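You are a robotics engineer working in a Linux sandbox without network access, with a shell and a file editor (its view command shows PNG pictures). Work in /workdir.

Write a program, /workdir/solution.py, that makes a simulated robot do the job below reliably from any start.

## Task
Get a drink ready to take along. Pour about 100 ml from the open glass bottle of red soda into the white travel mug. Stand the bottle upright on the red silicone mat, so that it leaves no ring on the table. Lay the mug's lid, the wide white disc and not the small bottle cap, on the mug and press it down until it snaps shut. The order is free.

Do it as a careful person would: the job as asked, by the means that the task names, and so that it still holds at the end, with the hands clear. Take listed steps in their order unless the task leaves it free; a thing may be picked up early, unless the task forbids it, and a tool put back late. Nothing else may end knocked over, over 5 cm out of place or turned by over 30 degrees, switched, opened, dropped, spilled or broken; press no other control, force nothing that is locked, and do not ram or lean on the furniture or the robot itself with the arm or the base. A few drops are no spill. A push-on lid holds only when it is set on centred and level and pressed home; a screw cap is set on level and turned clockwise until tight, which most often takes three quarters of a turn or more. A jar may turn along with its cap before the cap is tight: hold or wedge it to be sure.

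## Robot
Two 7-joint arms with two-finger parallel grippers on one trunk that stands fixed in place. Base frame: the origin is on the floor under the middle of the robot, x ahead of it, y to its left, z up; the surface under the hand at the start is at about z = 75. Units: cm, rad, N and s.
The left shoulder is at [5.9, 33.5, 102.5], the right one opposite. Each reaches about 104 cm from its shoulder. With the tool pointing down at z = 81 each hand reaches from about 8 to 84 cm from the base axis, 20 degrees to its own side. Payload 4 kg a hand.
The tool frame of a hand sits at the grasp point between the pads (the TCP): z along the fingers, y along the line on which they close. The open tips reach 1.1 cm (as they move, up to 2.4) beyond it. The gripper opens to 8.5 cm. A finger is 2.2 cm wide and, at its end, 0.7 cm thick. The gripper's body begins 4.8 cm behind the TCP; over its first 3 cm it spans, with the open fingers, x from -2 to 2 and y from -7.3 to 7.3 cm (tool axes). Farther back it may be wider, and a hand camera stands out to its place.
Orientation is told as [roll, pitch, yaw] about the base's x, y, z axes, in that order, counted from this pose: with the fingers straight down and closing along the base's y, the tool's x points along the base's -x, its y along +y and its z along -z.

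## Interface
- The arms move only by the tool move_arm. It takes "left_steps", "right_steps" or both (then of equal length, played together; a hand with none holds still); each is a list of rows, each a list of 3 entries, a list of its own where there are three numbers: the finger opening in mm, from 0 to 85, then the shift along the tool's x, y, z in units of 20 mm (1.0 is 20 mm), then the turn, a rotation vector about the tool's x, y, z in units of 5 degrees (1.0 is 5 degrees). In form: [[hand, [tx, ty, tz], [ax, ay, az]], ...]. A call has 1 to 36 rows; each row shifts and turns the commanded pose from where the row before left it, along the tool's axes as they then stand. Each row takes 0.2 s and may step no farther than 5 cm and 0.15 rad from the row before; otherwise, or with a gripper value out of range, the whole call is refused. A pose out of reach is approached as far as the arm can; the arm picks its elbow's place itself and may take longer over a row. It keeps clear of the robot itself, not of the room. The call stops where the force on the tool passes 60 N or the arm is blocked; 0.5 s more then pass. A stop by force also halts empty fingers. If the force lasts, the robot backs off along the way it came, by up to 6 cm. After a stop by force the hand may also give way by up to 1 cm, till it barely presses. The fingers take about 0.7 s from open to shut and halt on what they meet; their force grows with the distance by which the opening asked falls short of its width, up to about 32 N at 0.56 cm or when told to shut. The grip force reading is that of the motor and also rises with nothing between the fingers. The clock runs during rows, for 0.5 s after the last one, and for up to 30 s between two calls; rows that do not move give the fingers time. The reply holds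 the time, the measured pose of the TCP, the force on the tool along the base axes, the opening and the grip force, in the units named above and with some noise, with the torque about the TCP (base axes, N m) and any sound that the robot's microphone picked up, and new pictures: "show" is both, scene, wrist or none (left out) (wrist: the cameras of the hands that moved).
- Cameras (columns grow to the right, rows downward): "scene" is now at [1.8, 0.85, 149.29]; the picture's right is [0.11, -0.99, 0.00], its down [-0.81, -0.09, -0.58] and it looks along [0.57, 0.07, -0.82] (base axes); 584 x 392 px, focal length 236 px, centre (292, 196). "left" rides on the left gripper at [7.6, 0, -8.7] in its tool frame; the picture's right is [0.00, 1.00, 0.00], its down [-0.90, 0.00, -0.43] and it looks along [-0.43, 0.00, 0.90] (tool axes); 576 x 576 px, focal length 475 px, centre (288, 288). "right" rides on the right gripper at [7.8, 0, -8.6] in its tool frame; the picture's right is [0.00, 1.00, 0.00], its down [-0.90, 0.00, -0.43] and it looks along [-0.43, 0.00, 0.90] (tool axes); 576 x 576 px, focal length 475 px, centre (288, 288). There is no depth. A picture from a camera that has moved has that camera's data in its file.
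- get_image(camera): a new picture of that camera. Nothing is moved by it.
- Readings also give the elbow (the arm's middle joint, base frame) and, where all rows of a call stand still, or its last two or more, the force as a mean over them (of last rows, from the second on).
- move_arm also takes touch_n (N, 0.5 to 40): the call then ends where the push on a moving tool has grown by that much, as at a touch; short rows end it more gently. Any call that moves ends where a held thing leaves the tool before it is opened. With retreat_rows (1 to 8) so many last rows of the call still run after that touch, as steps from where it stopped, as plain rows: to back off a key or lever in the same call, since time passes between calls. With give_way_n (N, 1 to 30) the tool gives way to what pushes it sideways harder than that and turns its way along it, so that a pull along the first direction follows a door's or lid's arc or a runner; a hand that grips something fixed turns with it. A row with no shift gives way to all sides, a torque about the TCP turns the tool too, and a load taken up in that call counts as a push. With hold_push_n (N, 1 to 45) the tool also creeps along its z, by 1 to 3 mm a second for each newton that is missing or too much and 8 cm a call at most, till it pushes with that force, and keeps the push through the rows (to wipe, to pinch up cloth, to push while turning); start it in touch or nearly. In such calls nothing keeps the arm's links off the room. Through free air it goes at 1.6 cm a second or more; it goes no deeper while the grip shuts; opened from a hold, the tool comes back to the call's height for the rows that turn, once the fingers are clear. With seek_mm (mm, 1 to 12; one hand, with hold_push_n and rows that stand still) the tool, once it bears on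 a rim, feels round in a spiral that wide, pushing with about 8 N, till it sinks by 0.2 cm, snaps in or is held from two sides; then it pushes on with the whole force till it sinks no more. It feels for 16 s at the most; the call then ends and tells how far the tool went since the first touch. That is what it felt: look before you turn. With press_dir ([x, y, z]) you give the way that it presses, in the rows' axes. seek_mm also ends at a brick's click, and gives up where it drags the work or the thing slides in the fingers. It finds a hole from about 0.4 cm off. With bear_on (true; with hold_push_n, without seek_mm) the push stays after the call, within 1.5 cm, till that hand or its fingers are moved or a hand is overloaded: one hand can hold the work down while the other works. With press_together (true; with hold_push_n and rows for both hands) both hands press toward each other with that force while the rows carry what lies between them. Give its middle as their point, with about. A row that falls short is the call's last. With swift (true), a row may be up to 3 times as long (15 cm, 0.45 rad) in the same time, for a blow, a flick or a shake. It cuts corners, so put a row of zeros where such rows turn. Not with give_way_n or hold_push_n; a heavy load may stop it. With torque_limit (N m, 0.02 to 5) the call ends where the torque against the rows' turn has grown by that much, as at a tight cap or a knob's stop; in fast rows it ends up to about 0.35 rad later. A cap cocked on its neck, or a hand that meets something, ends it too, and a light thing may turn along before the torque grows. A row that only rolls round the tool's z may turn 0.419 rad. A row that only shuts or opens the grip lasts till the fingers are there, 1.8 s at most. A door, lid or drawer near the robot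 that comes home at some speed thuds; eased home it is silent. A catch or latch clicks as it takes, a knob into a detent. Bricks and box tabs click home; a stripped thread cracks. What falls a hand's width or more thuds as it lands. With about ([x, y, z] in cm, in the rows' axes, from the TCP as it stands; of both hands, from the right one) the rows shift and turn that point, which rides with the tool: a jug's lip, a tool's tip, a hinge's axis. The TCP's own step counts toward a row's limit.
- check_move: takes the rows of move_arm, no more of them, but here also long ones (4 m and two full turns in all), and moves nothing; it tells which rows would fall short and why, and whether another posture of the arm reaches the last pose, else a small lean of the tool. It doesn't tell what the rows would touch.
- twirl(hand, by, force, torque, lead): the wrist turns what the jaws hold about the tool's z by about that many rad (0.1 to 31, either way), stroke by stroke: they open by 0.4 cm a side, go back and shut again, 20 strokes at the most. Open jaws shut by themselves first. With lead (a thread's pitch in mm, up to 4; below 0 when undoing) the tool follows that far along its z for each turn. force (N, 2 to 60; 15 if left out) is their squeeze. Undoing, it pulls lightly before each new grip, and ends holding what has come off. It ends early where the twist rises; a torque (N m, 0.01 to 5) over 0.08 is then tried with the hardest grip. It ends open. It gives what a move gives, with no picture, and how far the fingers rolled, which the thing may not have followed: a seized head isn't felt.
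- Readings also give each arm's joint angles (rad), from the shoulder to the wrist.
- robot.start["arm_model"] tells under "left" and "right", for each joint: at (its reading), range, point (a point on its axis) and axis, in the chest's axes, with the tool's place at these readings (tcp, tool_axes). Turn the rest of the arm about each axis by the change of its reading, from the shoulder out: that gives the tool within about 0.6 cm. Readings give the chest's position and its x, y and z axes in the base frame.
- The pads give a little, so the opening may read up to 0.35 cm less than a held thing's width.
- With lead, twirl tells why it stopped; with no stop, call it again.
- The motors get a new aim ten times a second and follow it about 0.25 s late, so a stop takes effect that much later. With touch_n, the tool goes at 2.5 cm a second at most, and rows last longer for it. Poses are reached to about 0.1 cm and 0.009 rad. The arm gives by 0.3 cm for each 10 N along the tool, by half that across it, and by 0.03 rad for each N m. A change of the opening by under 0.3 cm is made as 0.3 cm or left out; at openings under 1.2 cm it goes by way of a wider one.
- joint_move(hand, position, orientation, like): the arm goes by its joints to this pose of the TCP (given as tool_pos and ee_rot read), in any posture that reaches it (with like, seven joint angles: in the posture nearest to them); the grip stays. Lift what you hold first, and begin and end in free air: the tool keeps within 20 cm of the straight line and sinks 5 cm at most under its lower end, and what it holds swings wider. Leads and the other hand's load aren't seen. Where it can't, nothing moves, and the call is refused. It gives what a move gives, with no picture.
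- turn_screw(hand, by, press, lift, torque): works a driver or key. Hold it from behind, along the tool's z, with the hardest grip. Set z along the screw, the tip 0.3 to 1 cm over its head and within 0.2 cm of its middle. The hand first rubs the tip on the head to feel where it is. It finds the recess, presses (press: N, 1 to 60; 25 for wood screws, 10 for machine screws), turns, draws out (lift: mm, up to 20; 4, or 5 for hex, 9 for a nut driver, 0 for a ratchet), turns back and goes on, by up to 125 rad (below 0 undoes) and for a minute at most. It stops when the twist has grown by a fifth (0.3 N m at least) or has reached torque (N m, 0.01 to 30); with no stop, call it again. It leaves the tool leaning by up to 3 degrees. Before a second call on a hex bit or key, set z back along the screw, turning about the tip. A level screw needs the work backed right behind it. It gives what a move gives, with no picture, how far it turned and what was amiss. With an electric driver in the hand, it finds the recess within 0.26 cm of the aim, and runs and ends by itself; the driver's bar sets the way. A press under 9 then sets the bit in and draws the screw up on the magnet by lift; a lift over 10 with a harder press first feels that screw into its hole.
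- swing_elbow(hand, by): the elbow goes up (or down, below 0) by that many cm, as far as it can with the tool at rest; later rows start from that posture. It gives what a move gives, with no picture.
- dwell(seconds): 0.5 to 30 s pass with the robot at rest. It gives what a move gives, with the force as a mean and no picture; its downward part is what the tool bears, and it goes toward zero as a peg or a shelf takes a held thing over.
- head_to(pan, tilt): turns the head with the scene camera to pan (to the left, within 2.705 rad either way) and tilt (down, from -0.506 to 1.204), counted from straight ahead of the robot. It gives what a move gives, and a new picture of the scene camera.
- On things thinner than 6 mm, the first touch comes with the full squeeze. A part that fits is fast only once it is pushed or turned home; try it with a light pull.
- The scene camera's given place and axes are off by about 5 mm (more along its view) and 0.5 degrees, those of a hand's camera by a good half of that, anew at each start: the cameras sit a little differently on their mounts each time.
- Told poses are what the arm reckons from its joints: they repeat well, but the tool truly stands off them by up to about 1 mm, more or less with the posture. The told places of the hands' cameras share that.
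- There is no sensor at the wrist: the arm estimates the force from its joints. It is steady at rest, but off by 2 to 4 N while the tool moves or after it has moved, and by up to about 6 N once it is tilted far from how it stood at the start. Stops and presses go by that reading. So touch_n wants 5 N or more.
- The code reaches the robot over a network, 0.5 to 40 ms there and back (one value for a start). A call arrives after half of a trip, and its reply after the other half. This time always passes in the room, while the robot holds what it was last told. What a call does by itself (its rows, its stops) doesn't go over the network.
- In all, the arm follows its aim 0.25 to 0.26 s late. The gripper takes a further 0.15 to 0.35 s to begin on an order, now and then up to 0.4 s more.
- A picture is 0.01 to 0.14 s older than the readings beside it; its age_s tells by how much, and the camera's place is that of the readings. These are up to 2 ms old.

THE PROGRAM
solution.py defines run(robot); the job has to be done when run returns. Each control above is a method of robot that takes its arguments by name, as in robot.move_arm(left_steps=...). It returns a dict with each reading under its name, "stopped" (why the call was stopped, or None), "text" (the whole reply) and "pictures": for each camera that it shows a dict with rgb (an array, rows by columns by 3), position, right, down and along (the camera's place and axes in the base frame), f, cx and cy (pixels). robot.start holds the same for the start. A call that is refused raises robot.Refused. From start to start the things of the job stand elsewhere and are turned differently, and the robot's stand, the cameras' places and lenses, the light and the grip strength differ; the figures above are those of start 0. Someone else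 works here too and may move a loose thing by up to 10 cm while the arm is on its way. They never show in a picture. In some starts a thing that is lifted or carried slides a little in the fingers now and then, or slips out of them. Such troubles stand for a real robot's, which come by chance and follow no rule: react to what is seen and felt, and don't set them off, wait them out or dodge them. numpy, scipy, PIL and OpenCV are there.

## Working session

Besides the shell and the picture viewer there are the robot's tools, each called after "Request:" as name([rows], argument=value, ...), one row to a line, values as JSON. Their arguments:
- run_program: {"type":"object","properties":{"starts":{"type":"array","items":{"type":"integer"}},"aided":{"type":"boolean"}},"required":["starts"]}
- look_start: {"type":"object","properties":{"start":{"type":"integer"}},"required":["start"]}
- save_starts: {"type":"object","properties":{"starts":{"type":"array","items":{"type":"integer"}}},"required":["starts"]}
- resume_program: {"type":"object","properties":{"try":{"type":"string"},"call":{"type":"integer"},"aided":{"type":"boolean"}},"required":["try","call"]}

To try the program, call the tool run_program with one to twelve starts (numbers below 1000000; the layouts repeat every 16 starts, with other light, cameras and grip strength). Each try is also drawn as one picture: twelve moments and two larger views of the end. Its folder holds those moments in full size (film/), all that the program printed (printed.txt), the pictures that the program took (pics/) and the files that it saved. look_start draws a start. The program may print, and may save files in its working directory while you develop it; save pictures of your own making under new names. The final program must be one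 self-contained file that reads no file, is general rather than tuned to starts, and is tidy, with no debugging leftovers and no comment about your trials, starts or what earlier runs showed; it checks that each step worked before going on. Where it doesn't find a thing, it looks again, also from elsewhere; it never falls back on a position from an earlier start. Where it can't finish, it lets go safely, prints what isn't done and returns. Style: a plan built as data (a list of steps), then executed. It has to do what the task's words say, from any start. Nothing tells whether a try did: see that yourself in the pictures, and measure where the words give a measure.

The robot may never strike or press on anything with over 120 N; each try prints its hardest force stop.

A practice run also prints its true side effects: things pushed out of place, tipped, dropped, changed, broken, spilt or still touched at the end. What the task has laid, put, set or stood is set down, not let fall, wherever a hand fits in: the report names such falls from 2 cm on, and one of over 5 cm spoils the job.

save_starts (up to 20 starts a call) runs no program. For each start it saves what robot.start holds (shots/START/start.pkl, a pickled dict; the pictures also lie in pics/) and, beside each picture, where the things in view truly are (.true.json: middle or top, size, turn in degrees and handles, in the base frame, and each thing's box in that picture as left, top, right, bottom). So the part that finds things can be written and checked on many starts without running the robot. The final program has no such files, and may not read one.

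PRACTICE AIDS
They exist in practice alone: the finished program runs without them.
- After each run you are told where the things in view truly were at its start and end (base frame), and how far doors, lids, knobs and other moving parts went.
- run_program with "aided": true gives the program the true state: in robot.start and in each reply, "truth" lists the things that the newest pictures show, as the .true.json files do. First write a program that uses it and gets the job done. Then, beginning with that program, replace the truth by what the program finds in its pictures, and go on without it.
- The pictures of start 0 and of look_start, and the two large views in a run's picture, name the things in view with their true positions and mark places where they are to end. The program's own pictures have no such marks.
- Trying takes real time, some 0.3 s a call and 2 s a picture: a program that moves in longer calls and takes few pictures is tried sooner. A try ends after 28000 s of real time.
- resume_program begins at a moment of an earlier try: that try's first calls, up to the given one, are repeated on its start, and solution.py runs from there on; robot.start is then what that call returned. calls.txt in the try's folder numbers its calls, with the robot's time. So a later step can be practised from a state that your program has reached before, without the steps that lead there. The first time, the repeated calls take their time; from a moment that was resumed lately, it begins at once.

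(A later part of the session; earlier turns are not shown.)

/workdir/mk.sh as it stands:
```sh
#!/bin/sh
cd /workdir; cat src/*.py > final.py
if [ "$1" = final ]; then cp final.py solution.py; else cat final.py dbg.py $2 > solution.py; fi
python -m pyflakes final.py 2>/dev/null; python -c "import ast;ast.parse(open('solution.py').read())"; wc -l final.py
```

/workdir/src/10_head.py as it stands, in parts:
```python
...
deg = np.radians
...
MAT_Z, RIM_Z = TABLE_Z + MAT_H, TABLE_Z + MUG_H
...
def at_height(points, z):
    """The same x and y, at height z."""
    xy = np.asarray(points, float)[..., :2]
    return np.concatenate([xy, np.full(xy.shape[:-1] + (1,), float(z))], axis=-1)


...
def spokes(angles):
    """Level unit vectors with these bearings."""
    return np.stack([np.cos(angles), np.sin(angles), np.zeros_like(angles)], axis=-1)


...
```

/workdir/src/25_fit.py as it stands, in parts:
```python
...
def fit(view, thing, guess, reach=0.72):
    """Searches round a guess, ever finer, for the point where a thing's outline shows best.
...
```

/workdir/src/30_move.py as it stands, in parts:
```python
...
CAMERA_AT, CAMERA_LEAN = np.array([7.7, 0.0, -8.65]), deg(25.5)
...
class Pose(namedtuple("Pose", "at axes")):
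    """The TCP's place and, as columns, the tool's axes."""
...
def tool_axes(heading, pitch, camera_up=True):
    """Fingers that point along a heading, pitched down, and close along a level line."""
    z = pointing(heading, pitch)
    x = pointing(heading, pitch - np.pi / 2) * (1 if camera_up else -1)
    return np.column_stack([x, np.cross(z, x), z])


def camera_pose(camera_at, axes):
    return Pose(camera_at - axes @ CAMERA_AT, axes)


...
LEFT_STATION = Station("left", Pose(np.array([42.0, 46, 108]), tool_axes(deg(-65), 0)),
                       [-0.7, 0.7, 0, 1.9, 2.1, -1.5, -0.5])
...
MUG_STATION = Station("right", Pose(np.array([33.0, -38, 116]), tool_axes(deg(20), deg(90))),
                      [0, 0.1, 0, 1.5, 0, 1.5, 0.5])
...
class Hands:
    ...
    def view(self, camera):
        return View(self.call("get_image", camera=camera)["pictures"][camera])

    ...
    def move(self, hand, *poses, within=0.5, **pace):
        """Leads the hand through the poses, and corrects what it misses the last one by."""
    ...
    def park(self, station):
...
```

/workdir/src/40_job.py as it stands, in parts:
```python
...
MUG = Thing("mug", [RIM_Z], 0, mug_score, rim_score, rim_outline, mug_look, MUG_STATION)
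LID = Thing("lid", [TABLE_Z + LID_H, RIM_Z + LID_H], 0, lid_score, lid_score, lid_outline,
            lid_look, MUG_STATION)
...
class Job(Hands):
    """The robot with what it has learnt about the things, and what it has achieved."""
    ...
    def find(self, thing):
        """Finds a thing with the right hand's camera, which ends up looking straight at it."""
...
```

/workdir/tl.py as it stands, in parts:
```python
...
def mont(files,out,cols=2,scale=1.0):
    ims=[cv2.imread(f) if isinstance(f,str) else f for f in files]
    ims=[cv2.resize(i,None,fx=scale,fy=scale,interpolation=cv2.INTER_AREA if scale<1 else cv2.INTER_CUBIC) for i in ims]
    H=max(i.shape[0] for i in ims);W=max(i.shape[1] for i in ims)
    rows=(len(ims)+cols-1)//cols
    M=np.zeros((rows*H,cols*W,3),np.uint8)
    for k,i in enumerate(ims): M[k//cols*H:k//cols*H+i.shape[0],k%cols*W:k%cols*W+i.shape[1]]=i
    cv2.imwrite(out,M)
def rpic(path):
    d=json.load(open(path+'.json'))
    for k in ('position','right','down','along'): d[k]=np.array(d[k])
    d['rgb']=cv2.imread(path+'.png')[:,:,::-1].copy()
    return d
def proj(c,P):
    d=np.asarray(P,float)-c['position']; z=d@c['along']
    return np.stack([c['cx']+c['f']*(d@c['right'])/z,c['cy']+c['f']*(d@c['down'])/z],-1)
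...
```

View /tmp/a.png

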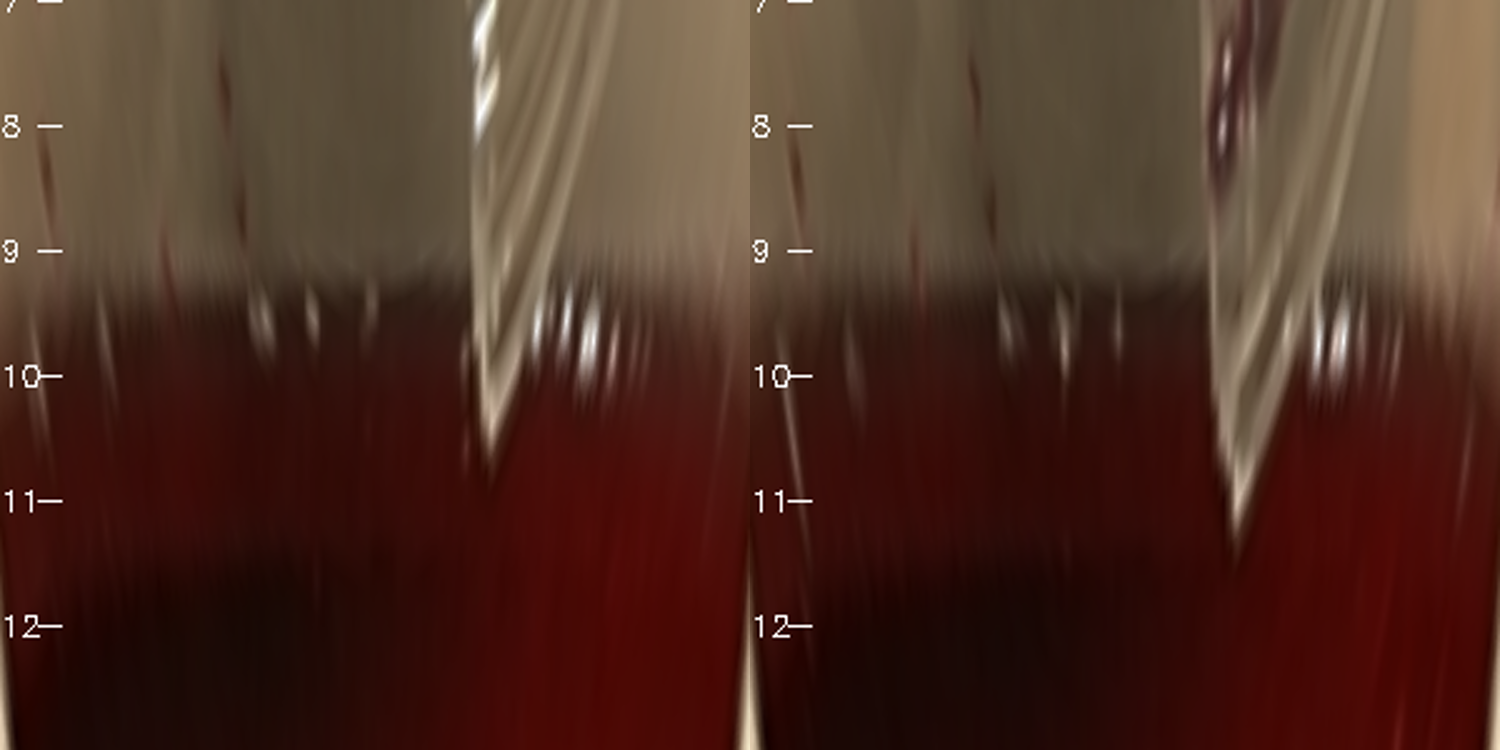

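```bash
cd /workdir && cat > x1.py <<'E'
def run(robot):
    job=Job(robot); job.park(LEFT_STATION); job.park(MUG_STATION)
    rim=job.find(MUG)
    h=deg(30)
    for Lat,H in ((0,20),(0,14),(3,14),(5.5,14),(7,18),(10,25)):
        cam=at_height(rim,RIM_Z+H)-Lat*spokes(h)
        el=np.arctan2(H,Lat)
        job.move('right',camera_pose(cam,tool_axes(h,min(el-CAMERA_LEAN,deg(64)))),within=0.2)
        v=job.view('right'); fit(v,MUG,rim)
    top=job.find(LID)
    for H in (24,18,13,9,5):
        job.move('right',Pose(at_height(top,76+H),tool_axes(deg(-20),deg(90))),within=0.2); fit(job.view('right'),LID,top)
E
./mk.sh dbg x1.py
```

```text
946 final.py
```

Request:
run_program(starts=[1], aided=true)

```text
start 1: the program ran to its end; ended at 53 s after 31 calls; force stops 0; side effects: none; picture: runs/009_start1/film.png
truly, at the start (base frame, cm): cranberry soda bottle middle [70.5, 4.9, 85.6], turned 74.0 degrees; white travel mug middle [54.0, -7.2, 81.3], turned -165.0 degrees; silicone iron rest middle [50.0, 30.0, 75.2], turned 180.0 degrees
truly, at the end (base frame, cm): cranberry soda bottle middle [70.5, 4.9, 85.6], turned 74.0 degrees; white travel mug middle [54.0, -7.2, 81.3], turned -165.0 degrees; silicone iron rest middle [50.0, 30.0, 75.2], turned 180.0 degrees; mug lid middle [42.0, 5.0, 75.5], turned 180.0 degrees; dial middle [65.0, 13.0, 79.8], turned to 0.0 degrees (shut 0.0, open 355.0); kitchen timer middle [65.0, 13.0, 76.7], turned -90.0 degrees; bottle cap middle [50.0, -20.0, 75.6], turned 180.0 degrees; spare palette middle [70.5, 28.5, 75.8], turned 180.0 degrees; green soda bottle middle [82.3, 13.6, 84.9], turned 170.0 degrees; white squeeze bottle middle [83.9, -1.8, 79.4], turned 180.0 degrees; nozzle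 cap middle [83.9, -1.8, 85.0], turned 180.0 degrees; bottle cap middle [82.3, 13.6, 94.5], turned 170.0 degrees; forest practice board middle [70.5, 50.0, 75.3], turned -90.0 degrees; small painted cloth middle [73.5, -26.2, 75.1], its own corners [[87.5, -20.5, 75.0], [63.0, -15.3, 75.1], [59.5, -31.9, 75.0], [84.0, -37.1, 75.0]], 100% lying open
truly, parts that move: dial turns from 0 (shut) to 355 (open) degrees: 0 at the start, 0 to 0 on the way, 0 at the end
```

```bash
cd /workdir && cut -c1-200 runs/009_start1/log.txt; python -c "
from tl import *
import glob
F=sorted(glob.glob('runs/009_start1/pics/*right.png'))[1:]
ims=[]
for f in F[:7]:
    p=rpic(f[:-4]); u,v=proj(p,[54,-7.2,87.5]).astype(int)
    im=cv2.copyMakeBorder(p['rgb'],200,200,200,200,0)[v+60:v+340,u+60:u+340,::-1]
    ims.append(cv2.resize(im,None,fx=1.6,fy=1.6))
mont(ims,'/tmp/a.png',4)
"
```

```text
1 t11.3 joint l 0 [41.98, 46.02, 108.05] w 8.5 F [-3.2, -4.5, -0.3] q [-1.15  0.75 -0.13  1.76  2.13 -1.86 -0.57]   
2 t17.7 joint r 0 [33.0, -37.98, 115.99] w 8.5 F [-0.5, -1.0, 1.3] q [-0.09 -0.1   0.09  1.58  0.01  1.65  0.53]   
3 head_to {'pan': 0.0, 'tilt': 0.9} 
4 t22.8 move_ r 13 [51.85, -16.71, 100.94] w 8.5 F [-3.4, -1.0, -0.2] q [-0.21  0.35 -0.11  1.9  -0.98  0.95  1.96]   
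5 get_image {'camera': 'right'} 
    fit mug [53.6 -7.2 87.5] truth [54.0, -7.2, 81.3] -> [53.66 -7.31 87.72]
6 t25.8 move_ r 9 [51.05, -8.84, 96.39] w 8.5 F [-2.0, -1.1, 1.2] q [ 0.89  0.31  0.53  1.92 -0.4   0.53  0.4 ]   
7 get_image {'camera': 'right'} 
    fit mug [53.66 -7.31 87.72] truth [54.0, -7.2, 81.3] -> [53.8  -7.02 87.8 ]
8 t27.1 move_ r 3 [50.9, -8.86, 90.38] w 8.5 F [-1.1, -0.6, 0.7] q [ 0.74  0.4   0.35  2.01 -0.56  0.34  0.57]   
9 get_image {'camera': 'right'} 
    fit mug [53.66 -7.31 87.72] truth [54.0, -7.2, 81.3] -> [53.83 -7.04 87.76]
10 t28.5 move_ r 3 [50.32, -9.27, 89.9] w 8.5 F [-0.3, 0.4, 0.8] q [ 0.21  0.41 -0.33  2.22 -0.69 -0.15  0.77]   
11 get_image {'camera': 'right'} 
    fit mug [53.66 -7.31 87.72] truth [54.0, -7.2, 81.3] -> [53.76 -7.07 87.73]
12 t29.6 move_ r 2 [49.8, -9.47, 89.96] w 8.5 F [-0.6, 0.0, 1.5] q [ 0.02  0.5  -0.58  2.39 -0.38 -0.55  0.51]   
13 get_image {'camera': 'right'} 
    fit mug [53.66 -7.31 87.72] truth [54.0, -7.2, 81.3] -> [53.72 -7.11 87.7 ]
14 t30.6 move_ r 2 [48.48, -10.38, 93.98] w 8.5 F [-1.1, -0.3, -0.3] q [-0.04  0.34 -0.6   2.39 -0.39 -0.39  0.49]   
15 get_image {'camera': 'right'} 
    fit mug [53.66 -7.31 87.72] truth [54.0, -7.2, 81.3] -> [53.72 -7.1  87.73]
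16 t32.3 move_ r 3 [46.08, -11.65, 101.01] w 8.5 F [-0.6, 0.6, 1.8] q [-0.52  0.08 -1.    2.32 -0.18 -0.04  0.26]   
17 get_image {'camera': 'right'} 
    fit mug [53.66 -7.31 87.72] truth [54.0, -7.2, 81.3] -> [53.74 -7.08 87.7 ]
18 t38.0 joint r 0 [33.01, -38.04, 116.05] w 8.5 F [-1.1, 1.4, -1.2] q [-0.16 -0.1   0.02  1.58  0.    1.65  0.54]   
19 head_to {'pan': 0.0, 'tilt': 0.9} 
20 t44.7 move_ r 15 [39.69, 2.09, 101.31] w 8.5 F [-2.6, -1.9, 0.5] q [ 0.39  0.21 -0.48  1.86  0.18  0.65 -0.15]   
21 get_image {'camera': 'right'} 
    fit lid [53.6  0.4 76. ] truth [42.0, 5.0, 75.5] -> None
    fit lid [41.8  4.8 76. ] truth [42.0, 5.0, 75.5] -> [42.    5.21 77.13]
22 t48.6 move_ r 14 [42.06, 5.15, 100.15] w 8.5 F [-0.6, 0.6, 0.2] q [ 0.71  0.56 -0.19  1.25  0.11  1.34 -1.25]   
23 get_image {'camera': 'right'} 
    fit lid [42.    5.21 77.13] truth [42.0, 5.0, 75.5] -> [42.75  5.05 77.57]
24 t50.0 move_ r 3 [41.97, 5.21, 93.92] w 8.5 F [-1.5, -0.1, 0.9] q [ 0.71  0.61 -0.18  1.37  0.11  1.17 -1.25]   
25 get_image {'camera': 'right'} 
    fit lid [42.    5.21 77.13] truth [42.0, 5.0, 75.5] -> [42.67  5.16 76.98]
26 t51.1 move_ r 2 [42.07, 5.29, 88.99] w 8.5 F [-1.0, -0.7, 0.6] q [ 0.71  0.66 -0.17  1.45  0.12  1.03 -1.25]   
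27 get_image {'camera': 'right'} 
    fit lid [42.    5.21 77.13] truth [42.0, 5.0, 75.5] -> [42.69  5.16 76.92]
28 t52.1 move_ r 2 [41.97, 5.17, 84.98] w 8.5 F [-1.9, 0.0, 0.9] q [ 0.72  0.71 -0.16  1.5   0.13  0.94 -1.27]   
29 get_image {'camera': 'right'} 
    fit lid [42.    5.21 77.13] truth [42.0, 5.0, 75.5] -> [42.17  5.2  75.99]
30 t53.2 move_ r 2 [41.99, 5.2, 81.03] w 8.5 F [-0.8, -0.4, 1.1] q [ 0.72  0.77 -0.15  1.53  0.14  0.85 -1.27]   
31 get_image {'camera': 'right'} 
    fit lid [42.    5.21 77.13] truth [42.0, 5.0, 75.5] -> [42.09  5.21 75.95]
```

View /tmp/a.png

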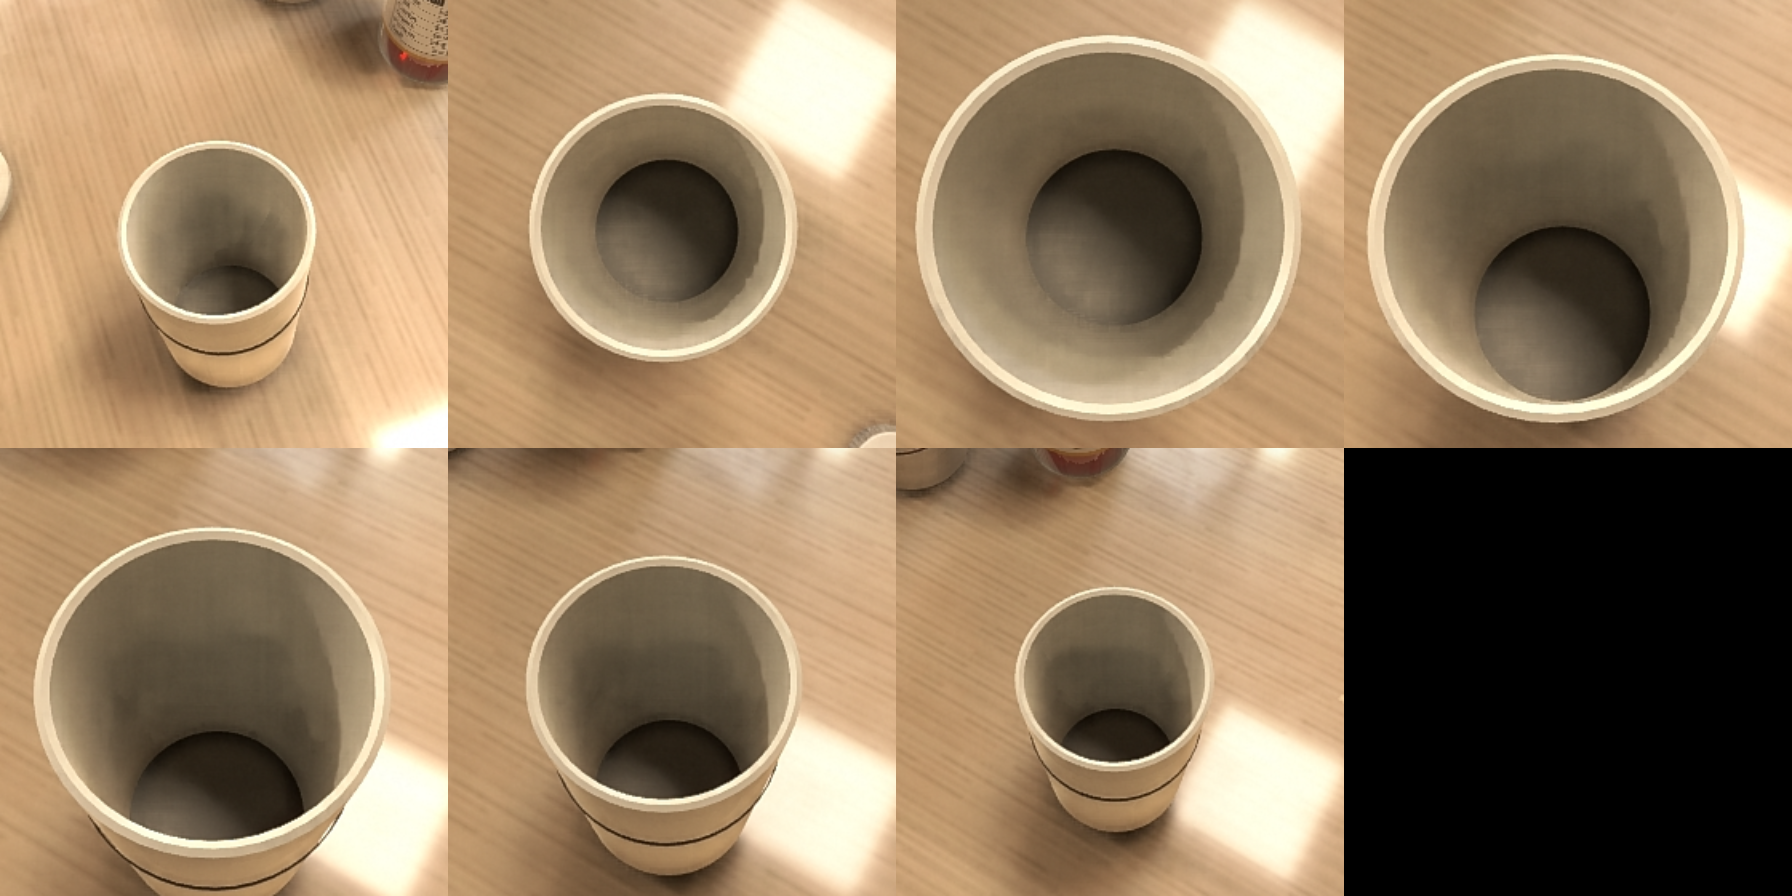

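```bash
cd /workdir && ls && cat mk.sh && cat src/10_head.py src/20_see.py
```

```text
dbg.py
e1.py
e2.py
e3.py
e4.py
e5.py
e6.py
final.py
kin.py
lib0.py
mk.sh
pics
runs
shots
solution.py
src
start0
t1.py
t2.py
t3.py
t4.py
t5.py
tl.py
x1.py
#!/bin/sh
cd /workdir; cat src/*.py > final.py
if [ "$1" = final ]; then cp final.py solution.py; else cat final.py dbg.py $2 > solution.py; fi
python -m pyflakes final.py 2>/dev/null; python -c "import ast;ast.parse(open('solution.py').read())"; wc -l final.py
"""Pour 100 ml of soda into the travel mug, stand the bottle on the mat and snap the lid on.

The right hand lifts the bottle out from among the other things by its neck and stands it on
the mat. The left hand takes it by the body and pours in portions while the right hand's camera
reads the level in the mug, and stands it back on the mat. The right hand then fits the lid.
Lengths are in cm and angles in rad, in the base frame.
"""
import warnings
from collections import Counter, namedtuple

import cv2
import numpy as np
from scipy import ndimage
from scipy.spatial.transform import Rotation, Slerp

warnings.filterwarnings("ignore", message="Gimbal lock")
deg = np.radians
UP = np.array([0.0, 0.0, 1.0])

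# ---------------------------------------------------------------- sizes of the things

TABLE_Z = 75.0
MAT_LENGTH, MAT_WIDTH, MAT_H = 29.0, 13.5, 0.4
BOTTLE_R, BOTTLE_H, MOUTH_R = 3.05, 21.2, 1.25
BAND_LOW, BAND_HIGH = 8.14, 10.48           # the label's red band, above the bottle's foot
MUG_H, MUG_DEPTH, MUG_RING_H = 12.5, 12.2, 7.5
MUG_R, MUG_INNER_R, MUG_FLOOR_R = 3.42, 3.17, 3.0
LID_R, LID_TOP_R, LID_H = 3.55, 3.25, 1.0
MAT_Z, RIM_Z = TABLE_Z + MAT_H, TABLE_Z + MUG_H
BAND_MIDDLE = (BAND_LOW + BAND_HIGH) / 2

# ---------------------------------------------------------------- geometry


def unit(v):
    return v / np.linalg.norm(v, axis=-1, keepdims=True)


def at_height(points, z):
    """The same x and y, at height z."""
    xy = np.asarray(points, float)[..., :2]
    return np.concatenate([xy, np.full(xy.shape[:-1] + (1,), float(z))], axis=-1)


def apart(a, b):
    """The level distance between points."""
    return np.linalg.norm(a[..., :2] - b[..., :2], axis=-1)


def bearing(start, end):
    return np.arctan2(end[..., 1] - start[..., 1], end[..., 0] - start[..., 0])


def spokes(angles):
    """Level unit vectors with these bearings."""
    return np.stack([np.cos(angles), np.sin(angles), np.zeros_like(angles)], axis=-1)


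def ring(count):
    return spokes(np.arange(count) * 2 * np.pi / count)


def grid(reach, step):
    """Offsets on a regular grid that reaches so far either way along each axis."""
    axes = [np.arange(-r, r + step / 2, step) for r in reach]
    return np.stack(np.meshgrid(*axes, indexing="ij"), axis=-1).reshape(-1, len(reach))


def ramp(value, low, high):
    return np.clip((value - low) / (high - low), 0, 1)


# ---------------------------------------------------------------- seeing


class View:
    """A picture with its camera; looks up image channels at points of the room."""

    def __init__(self, picture):
        self.origin = np.array(picture["position"], float)
        self.axes = unit(np.array([picture[k] for k in ("right", "down", "along")], float))
        self.f = picture["f"]
        self.centre = np.array([picture["cx"], picture["cy"]]) - 0.5
        rgb = cv2.GaussianBlur(np.asarray(picture["rgb"], np.float32), (0, 0), 0.6)
        rgb /= max(np.percentile(rgb[..., 0], 80), 60.0)
        self.r, self.g, self.b = (np.ascontiguousarray(rgb[..., i]) for i in range(3))
        self.redness = self.r - self.g
        self.purity = self.redness / (self.r + self.g + 0.05)
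        self.paleness = (rgb.min(axis=2) + 0.02) / (rgb.max(axis=2) + 0.02)
        self.relief = np.hypot(cv2.Sobel(self.g, -1, 1, 0), cv2.Sobel(self.g, -1, 0, 1)) / 8

    def pixels(self, points):
        local = (points - self.origin) @ self.axes.T
        return self.centre + self.f * local[..., :2] / np.maximum(local[..., 2:], 0.01)

    def shows(self, points, margin=10):
        uv = self.pixels(points)
        return ((uv >= margin) & (uv < np.array(self.g.shape[::-1]) - margin)).all(axis=-1)

    def read(self, channel, points):
        uv = self.pixels(points)
        return ndimage.map_coordinates(channel, [uv[..., 1], uv[..., 0]], order=1, mode="nearest")

    def pixel_size(self, points):
        return np.linalg.norm(points - self.origin, axis=-1, keepdims=True) / self.f

    def facing(self, points, spread):
        """Level directions, spread round the one that leads from each point to the camera."""
        return spokes(bearing(points, self.origin)[..., None] + spread)

    def crossing(self, points, z):
        """Where the lines of sight to these points pass the height z."""
        rays = points - self.origin
        return self.origin + rays * (z - self.origin[2]) / rays[..., 2:]


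def rim_score(view, centres):
    """How well the mug's light rim, round a darker and smooth hollow, shows at each place."""
    rim, out = centres[:, None], ring(32)
    gap = np.maximum(1.2 * view.pixel_size(rim), 0.1)
    light = view.read(view.g, rim + out * (MUG_INNER_R + gap / 1.5))
    dark = view.read(view.g, rim + out * (MUG_INNER_R - gap * 1.5))
    edge = np.clip((light - dark) / (light + dark + 0.1) / 0.15, -1, 1).mean(axis=1)
    hollow = rim + np.concatenate([out[::4] * 0.8, out[2::4] * 1.5, out[::2] * 2.1])
    smooth = ramp(np.median(view.read(view.relief, hollow), axis=1), 0.07, 0.025)
    white = ramp(np.median(view.read(view.paleness, rim + out * (MUG_INNER_R + 0.1)), axis=1), 0.3, 0.5)
    return edge * smooth * white * view.shows(centres)


def mug_score(view, centres):
    """As rim_score, for a view from the side that also shows the plain wall and its black ring."""
    feet = centres - UP * MUG_H
    wall = feet[:, None] + MUG_R * view.facing(feet, deg(np.linspace(-45, 45, 7)))
    plain = np.array([view.read(view.g, wall + UP * (MUG_RING_H + h)) for h in (-3, -2, 2, 3)])
    line = np.min([view.read(view.g, wall + UP * (MUG_RING_H + h)) for h in (-0.4, 0, 0.4)], axis=0)
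    tone = plain.mean(axis=0) + 0.05
    ringed = ramp(np.median(1 - line / tone, axis=1), 0.0, 0.25)
    even = ramp(np.median(plain.std(axis=0) / tone, axis=1), 0.2, 0.06)
    return rim_score(view, centres) * (0.4 + 0.6 * ringed) * (0.3 + 0.7 * even)


def lid_score(view, centres):
    """How well a plain pale disc of the lid's size shows with its top face at each place."""
    top, out = centres[:, None], ring(32)
    gap = np.maximum(view.pixel_size(top), 0.1)
    radii = (LID_TOP_R - gap, (LID_TOP_R + LID_R) / 2, LID_R + gap)
    step = ramp(np.ptp([view.read(view.b, top + out * r) for r in radii], axis=0), 0, 0.08)
    edge = (step.mean(axis=1) + 2 * np.quantile(step, 0.15, axis=1)) / 3
    face = top + np.concatenate([out[::4] * 1.0, out[2::4] * 1.8, out[::2] * 2.4])
    inside = view.read(view.b, face)
    uneven = np.abs(inside - np.median(inside, axis=1, keepdims=True)).mean(axis=1)
    clutter = np.median(view.read(view.relief, top + np.concatenate([out * 5.0, out * 6.0])), axis=1)
    plain = np.exp(-(uneven / 0.05) ** 2 - (clutter / 0.03) ** 2)
    pale = ramp(np.median(view.read(view.paleness, face), axis=1), 0.4, 0.6)
    light = ramp(np.median(view.read(view.g, face), axis=1), 0.35, 0.6)
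    return edge * plain * pale * light * view.shows(centres)


def bottle_score(view, feet):
    """How well the label's red band, light below and dark above, shows over each place."""
    wall = feet[:, None] + BOTTLE_R * view.facing(feet, deg(np.linspace(-60, 60, 9)))
    beside = feet[:, None] + (BOTTLE_R + 0.9) * view.facing(feet, deg(np.array([-90, 90])))

    def at(channel, height, points=wall):
        return view.read(channel, points + UP * height)

    band = np.minimum(at(view.redness, BAND_MIDDLE - 0.45), at(view.redness, BAND_MIDDLE + 0.35))
    label = ramp(band - at(view.redness, BAND_LOW - 0.9), 0, 0.35).mean(axis=1)
    soda = ramp(at(view.r, BAND_MIDDLE) - at(view.r, BAND_HIGH + 2.0), -0.2, 0.2).mean(axis=1)
    narrow = ramp(band.mean(axis=1) - at(view.redness, BAND_MIDDLE, beside).mean(axis=1), 0, 0.2)
    return label * soda * (1 + narrow) / 2 * view.shows(feet + UP * BAND_MIDDLE)


def mat_score(view, centres, heading):
    """How well a red oblong of the mat's size, lying along a heading, shows at each place."""
    axes = spokes(heading + deg(np.array([0, 90])))
    half = np.array([MAT_LENGTH, MAT_WIDTH]) / 2
    cells = grid((1, 1), 0.5)
    border = cells[np.abs(cells).max(axis=1) > 0.9]

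    def red(offsets):
        return ramp(view.read(view.purity, centres[:, None] + offsets @ axes), 0.25, 0.4).mean(axis=1)

    return (red(cells * (half - 1.2)) - red(border * (half + 1.2))) * view.shows(centres)


def peaks(score, places, count):
    """The best few places of a score that lie apart from each other, with their scores."""
    values = np.concatenate([score(part) for part in np.array_split(places, 1 + len(places) // 4000)])
    found = []
    for _ in range(count):
        best = values.argmax()
        found.append((places[best], float(values[best])))
        values[apart(places, places[best]) < 4.0] = -np.inf
    return found
```

```bash
cd /workdir && cat src/25_fit.py src/30_move.py
```

```text
def rim_outline(view, centres, gap):
    """The strength of the rim's inner edge, for rims with these centres."""
    out = ring(48)
    light, dark = (view.read(view.g, centres[:, None] + out * (MUG_INNER_R + g)) for g in (gap, -gap))
    return np.tanh((light - dark) / (light + dark + 0.1) / 0.2).mean(axis=1)


def lid_outline(view, centres, gap):
    """The strength of the edge of the lid's top face, less that of any edge just inside it."""
    out = ring(48)
    outer, inner, face = (view.read(view.g, centres[:, None] + out * (LID_TOP_R + g))
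                          for g in (gap, -gap, -gap - 0.35))
    return (np.tanh(np.abs(outer - inner) / 0.08) - 0.7 * np.tanh(np.abs(inner - face) / 0.15)).mean(axis=1)


def band_outline(view, feet, gap):
    """The strength of the red band's four edges, for bottles with these foot centres."""
    def step(inside, outside):
        red, other = (view.read(view.purity, feet[:, None] + offsets) for offsets in (inside, outside))
        return np.tanh((red - other) / 0.3).mean(axis=1)

    wall = BOTTLE_R * view.facing(feet, deg(np.linspace(-65, 65, 13)))
    top = step(wall + UP * (BAND_HIGH - 1.5 * gap), wall + UP * (BAND_HIGH + 1.5 * gap))
    bottom = step(wall + UP * (BAND_LOW + 1.5 * gap), wall + UP * (BAND_LOW - 1.5 * gap))
    grazing = np.arccos(min(BOTTLE_R / apart(view.origin, feet.mean(axis=0)), 1))
    flanks = view.facing(feet, np.repeat([-grazing, grazing], 4))
    heights = UP * np.tile(np.linspace(BAND_LOW + 0.4, BAND_HIGH - 0.4, 4), 2)[:, None]
    sides = step(flanks * (BOTTLE_R - gap) + heights, flanks * (BOTTLE_R + gap) + heights)
    return (top + bottom + sides) / 3


def fit(view, thing, guess, reach=0.72):
    """Searches round a guess, ever finer, for the point where a thing's outline shows best.

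    The search runs across and along the line of sight, so the outline's size gives the
    distance. Returns the point, or None if the outline is too weak to be the thing's.
    """
    mark = guess + UP * thing.mark_h
    sight = unit(mark - view.origin)
    across = unit(np.cross(sight, view.axes[1]))
    axes = np.array([across, np.cross(sight, across), 3 * sight])
    for step, span in ((0.12, (reach, reach, 0.6)), (0.04, (0.16,) * 3), (0.012, (0.048,) * 3)):
        points = guess + grid(span, step) @ axes
        strength = thing.outline(view, points, max(step, 1.2 * view.pixel_size(mark)[0]))
        guess = points[strength.argmax()]
    return guess if strength.max() > 0.45 else None


def locate(view, thing, near):
    """A thing's place in a close view, searched round a place at about its height; or None."""
    places = near + grid((13, 13, 0), 0.2)
    for place, score in peaks(lambda part: thing.close_score(view, part), places, 4):
        found = fit(view, thing, place) if score > 0.3 else None
        if found is not None and abs(found[2] - near[2]) < 1.6:
            return found
    return None


def stands_on_mat(view, foot):
    """Whether the mat shows all round the bottle's foot, as far round as the view goes."""
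    around = foot + (BOTTLE_R + 0.9) * view.facing(foot, deg(np.linspace(-110, 110, 23)))
    return np.mean(view.read(view.purity, around) > 0.3) > 0.9


def band_top(view, hand):
    """How far above the TCP, along the held bottle, its band seems to end; or None."""
    heights = np.arange(-2.0, 3.5, 0.03)
    angles = deg(np.linspace(-55, 55, 15))
    wall = BOTTLE_R * np.column_stack([np.zeros_like(angles), np.sin(angles), -np.cos(angles)])
    points = hand.at + (wall + heights[:, None, None] * [1, 0, 0]) @ hand.axes.T

    def purity(shift):
        return view.read(view.purity, points + hand.axes[:, 0] * shift)

    strength = np.median(np.minimum(purity(-0.12), purity(-0.4)) - purity(0.12), axis=1)
    return heights[strength.argmax()] if strength.max() > 0.2 else None


def inner_radius(depth):
    return MUG_INNER_R + (MUG_FLOOR_R - MUG_INNER_R) * depth / MUG_DEPTH


def floor_look(view, rim):
    """Purity of red and lightness, against the rim's, of what covers the mug's floor."""
    floor = rim - UP * MUG_DEPTH + np.concatenate([ring(24) * r for r in (0.8, 1.4, 2.0, 2.6)])
    floor = floor[apart(view.crossing(floor, rim[2]), rim) < MUG_INNER_R - 0.3]
    light = np.median(view.read(view.g, rim + ring(32) * (MUG_INNER_R + 0.12)))
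    return np.median(view.read(view.purity, floor)), np.median(view.read(view.g, floor)) / light


def soda_volume(view, rim):
    """The volume in ml up to the line where the red soda meets the mug's far wall."""
    depths = np.arange(2.0, MUG_DEPTH + 0.5, 0.03)
    far = -view.facing(rim, deg(np.linspace(-60, 60, 25)))

    def wall(shift):
        return rim + far * inner_radius(depths + shift)[:, None, None] - UP * (depths + shift)[:, None, None]

    above, below = view.read(view.g, wall(-0.25)), view.read(view.g, wall(0.25))
    seen = apart(view.crossing(wall(0.25), rim[2]), rim) < MUG_INNER_R - 0.1
    red = ramp(view.read(view.purity, wall(0.6)), 0.15, 0.35)
    depth = depths[((above - below) * red * seen).sum(axis=1).argmax()]
    return max(0.0, np.pi * inner_radius((depth + MUG_DEPTH) / 2) ** 2 * (MUG_DEPTH - depth))


# ---------------------------------------------------------------- poses

OPEN, SHUT = 85, 0
SHOULDER = np.array([5.9, -33.5, 102.5])    # the right one
WRIST_REACH, HAND_LENGTH = 70.5, 31.0
CAMERA_AT, CAMERA_LEAN = np.array([7.7, 0.0, -8.65]), deg(25.5)
DOWN_AXES = np.diag([-1.0, 1.0, -1.0])
HAND_CORNERS = np.array([[x, s * y, z] for s in (-1, 0, 1) for x, y, z in (
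    (0, 5.5, 1), (2, 7.3, -5), (-2, 7.3, -5), (6, 2.2, -8), (10, 2.2, -7.5), (-4.5, 3, -10))], float)


class Pose(namedtuple("Pose", "at axes")):
    """The TCP's place and, as columns, the tool's axes."""

    def moved(self, shift):
        return Pose(self.at + shift, self.axes)

    def back(self, distance):
        return self.moved(-distance * self.axes[:, 2])

    def raised_to(self, z):
        return Pose(at_height(self.at, max(z, self.at[2])), self.axes)


def pointing(heading, pitch):
    return spokes(heading) * np.cos(pitch) - UP * np.sin(pitch)


def tool_axes(heading, pitch, camera_up=True):
    """Fingers that point along a heading, pitched down, and close along a level line."""
    z = pointing(heading, pitch)
    x = pointing(heading, pitch - np.pi / 2) * (1 if camera_up else -1)
    return np.column_stack([x, np.cross(z, x), z])


def camera_pose(camera_at, axes):
    return Pose(camera_at - axes @ CAMERA_AT, axes)


def steepest(pitches, poses_for):
    """The first of the pitches (degrees) at which the right arm reaches all poses; else the last."""
    for pitch in deg(pitches):
        if all(np.linalg.norm(pose.back(HAND_LENGTH).at - SHOULDER) < WRIST_REACH for pose in poses_for(pitch)):
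            break
    return pitch


def clear_pose(at, pitch, obstacles, leeway):
    """A right-hand pose, headed so that the hand stays clear of (place, radius, top) obstacles."""
    outward = bearing(SHOULDER, at)

    def merit(turn):
        corners = at + HAND_CORNERS @ tool_axes(outward + turn, pitch).T
        gaps = [np.maximum(apart(corners, place) - radius, corners[:, 2] - top).min()
                for place, radius, top in obstacles]
        return min([3.0] + gaps) - 0.4 * abs(turn)

    return Pose(at, tool_axes(outward + max(np.linspace(-leeway, leeway, 29), key=merit), pitch))


def rows_through(poses, opening, step, turn, eased):
    """The rows of move_arm that lead from the first pose through the others."""
    places = np.array([pose.at for pose in poses])
    turns = Rotation.from_matrix([pose.axes for pose in poses])
    legs = np.maximum(np.linalg.norm(np.diff(places, axis=0), axis=1) / step,
                      (turns[:-1].inv() * turns[1:]).magnitude() / turn)
    marks = np.concatenate([[0], np.cumsum(legs + 1e-6)])
    share = np.linspace(0, 1, 1 + int(np.ceil(marks[-1] * (1.5 if eased else 1))))
    times = marks[-1] * np.clip(share ** 2 * (3 - 2 * share) if eased else share, 0, 1)
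    places = np.column_stack([np.interp(times, marks, column) for column in places.T])
    turns = Slerp(marks, turns)(times)
    shifts = turns[:-1].inv().apply(np.diff(places, axis=0)) / 2
    twists = (turns[:-1].inv() * turns[1:]).as_rotvec() / deg(5)
    return [[opening, shift.tolist(), twist.tolist()] for shift, twist in zip(shifts, twists)]


# ---------------------------------------------------------------- the robot

Station = namedtuple("Station", "hand pose joints")
LEFT_STATION = Station("left", Pose(np.array([42.0, 46, 108]), tool_axes(deg(-65), 0)),
                       [-0.7, 0.7, 0, 1.9, 2.1, -1.5, -0.5])
BOTTLE_STATION = Station("right", Pose(np.array([33.0, -38, 116]), tool_axes(deg(30), deg(90), False)),
                         [0, 0.1, 0, 1.5, 0, 1.5, -2.5])
MUG_STATION = Station("right", Pose(np.array([33.0, -38, 116]), tool_axes(deg(20), deg(90))),
                      [0, 0.1, 0, 1.5, 0, 1.5, 0.5])
CLEAR_Z = TABLE_Z + 27.0                    # an empty hand passes over everything at this height


class Setback(Exception):
    """A step did not work out; the message says how."""


class Hands:
    """The robot's controls, in terms of poses."""

    def __init__(self, robot):
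        self.robot, self.state = robot, robot.start
        self.opening = {"left": OPEN, "right": OPEN}
        self.heard = ""

    def call(self, control, **arguments):
        try:
            reply = getattr(self.robot, control)(**arguments)
        except self.robot.Refused as refusal:
            raise Setback(f"{control} was refused: {refusal}") from None
        self.state = {**self.state, **reply}
        self.heard += " ".join(line for line in reply["text"].splitlines() if line.startswith("heard"))
        return reply

    def pose(self, hand):
        axes = Rotation.from_euler("xyz", self.state[hand + "_ee_rot"]).as_matrix() @ DOWN_AXES
        return Pose(np.array(self.state[hand + "_tool_pos"], float), axes)

    def view(self, camera):
        return View(self.call("get_image", camera=camera)["pictures"][camera])

    def play(self, hand, rows, **options):
        """Runs the rows; returns why they were stopped, or None."""
        for first in range(0, len(rows), 36):
            stopped = self.call("move_arm", **{hand + "_steps": rows[first:first + 36]}, **options)["stopped"]
            if stopped:
                return stopped
        return None

    def follow(self, hand, poses, step=4.5, turn=0.14):
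        """Shifts and turns the hand as from the first pose through the others."""
        stopped = self.play(hand, rows_through(poses, self.opening[hand], step, turn, True))
        if stopped:
            raise Setback(f"the {hand} hand was {stopped}")

    def move(self, hand, *poses, within=0.5, **pace):
        """Leads the hand through the poses, and corrects what it misses the last one by."""
        for _ in range(3):
            self.follow(hand, [self.pose(hand), *poses], **pace)
            poses = poses[-1:]
            miss = np.linalg.norm(self.pose(hand).at - poses[0].at)
            if miss < within:
                return
        if miss > max(within, 1.0):
            raise Setback(f"the {hand} hand falls {miss:.1f} cm short of its aim")

    def lower(self, hand, low, high):
        """Lowers the hand until it bears on something, which is due between two TCP heights."""
        for _ in range(3):
            now = self.pose(hand)
            rows = rows_through([now, Pose(at_height(now.at, low), now.axes)], self.opening[hand], 0.2, 0.1, False)
            stopped = self.play(hand, rows, touch_n=8)
            if not stopped or "as much as was asked" not in stopped:
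                raise Setback(f"the {hand} hand was {stopped}" if stopped else f"the {hand} hand met no support")
            if self.pose(hand).at[2] < high:
                return
        raise Setback(f"something is in the way under the {hand} hand")

    def grip(self, hand, opening):
        """Opens or shuts the fingers; returns their width."""
        self.opening[hand] = opening
        self.play(hand, [[opening, [0, 0, 0], [0, 0, 0]]] * 4)
        return self.state[hand + "_width"]

    def take(self, hand, width):
        """Shuts the fingers on a thing that is about so wide."""
        found = self.grip(hand, SHUT)
        if abs(found - width) > 0.5:
            self.grip(hand, OPEN)
            raise Setback(f"the {hand} fingers met {found:.1f} cm where {width:.1f} cm were due")

    def holds(self, hand):
        return self.opening[hand] == SHUT and self.state[hand + "_width"] > 1.0

    def withdraw(self, hand):
        """Draws the empty hand back from where it works, up to a clear height."""
        now = self.pose(hand)
        if now.at[2] < CLEAR_Z - 3:
            away = now.back(10) if now.axes[2, 2] > -0.3 or now.axes[2, 0] < -0.1 else now
            self.move(hand, away, away.raised_to(CLEAR_Z), within=2.5)

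    def park(self, station):
        self.withdraw(station.hand)
        now, (at, axes) = self.pose(station.hand), station.pose
        if np.linalg.norm(now.at - at) > 1 or np.abs(now.axes - axes).max() > 0.05:
            turn = Rotation.from_matrix(axes @ DOWN_AXES).as_euler("xyz")
            reply = self.call("joint_move", hand=station.hand, position=at.tolist(),
                              orientation=turn.tolist(), like=station.joints)
            if reply["stopped"]:
                raise Setback(f"the {station.hand} hand was {reply['stopped']}")
```

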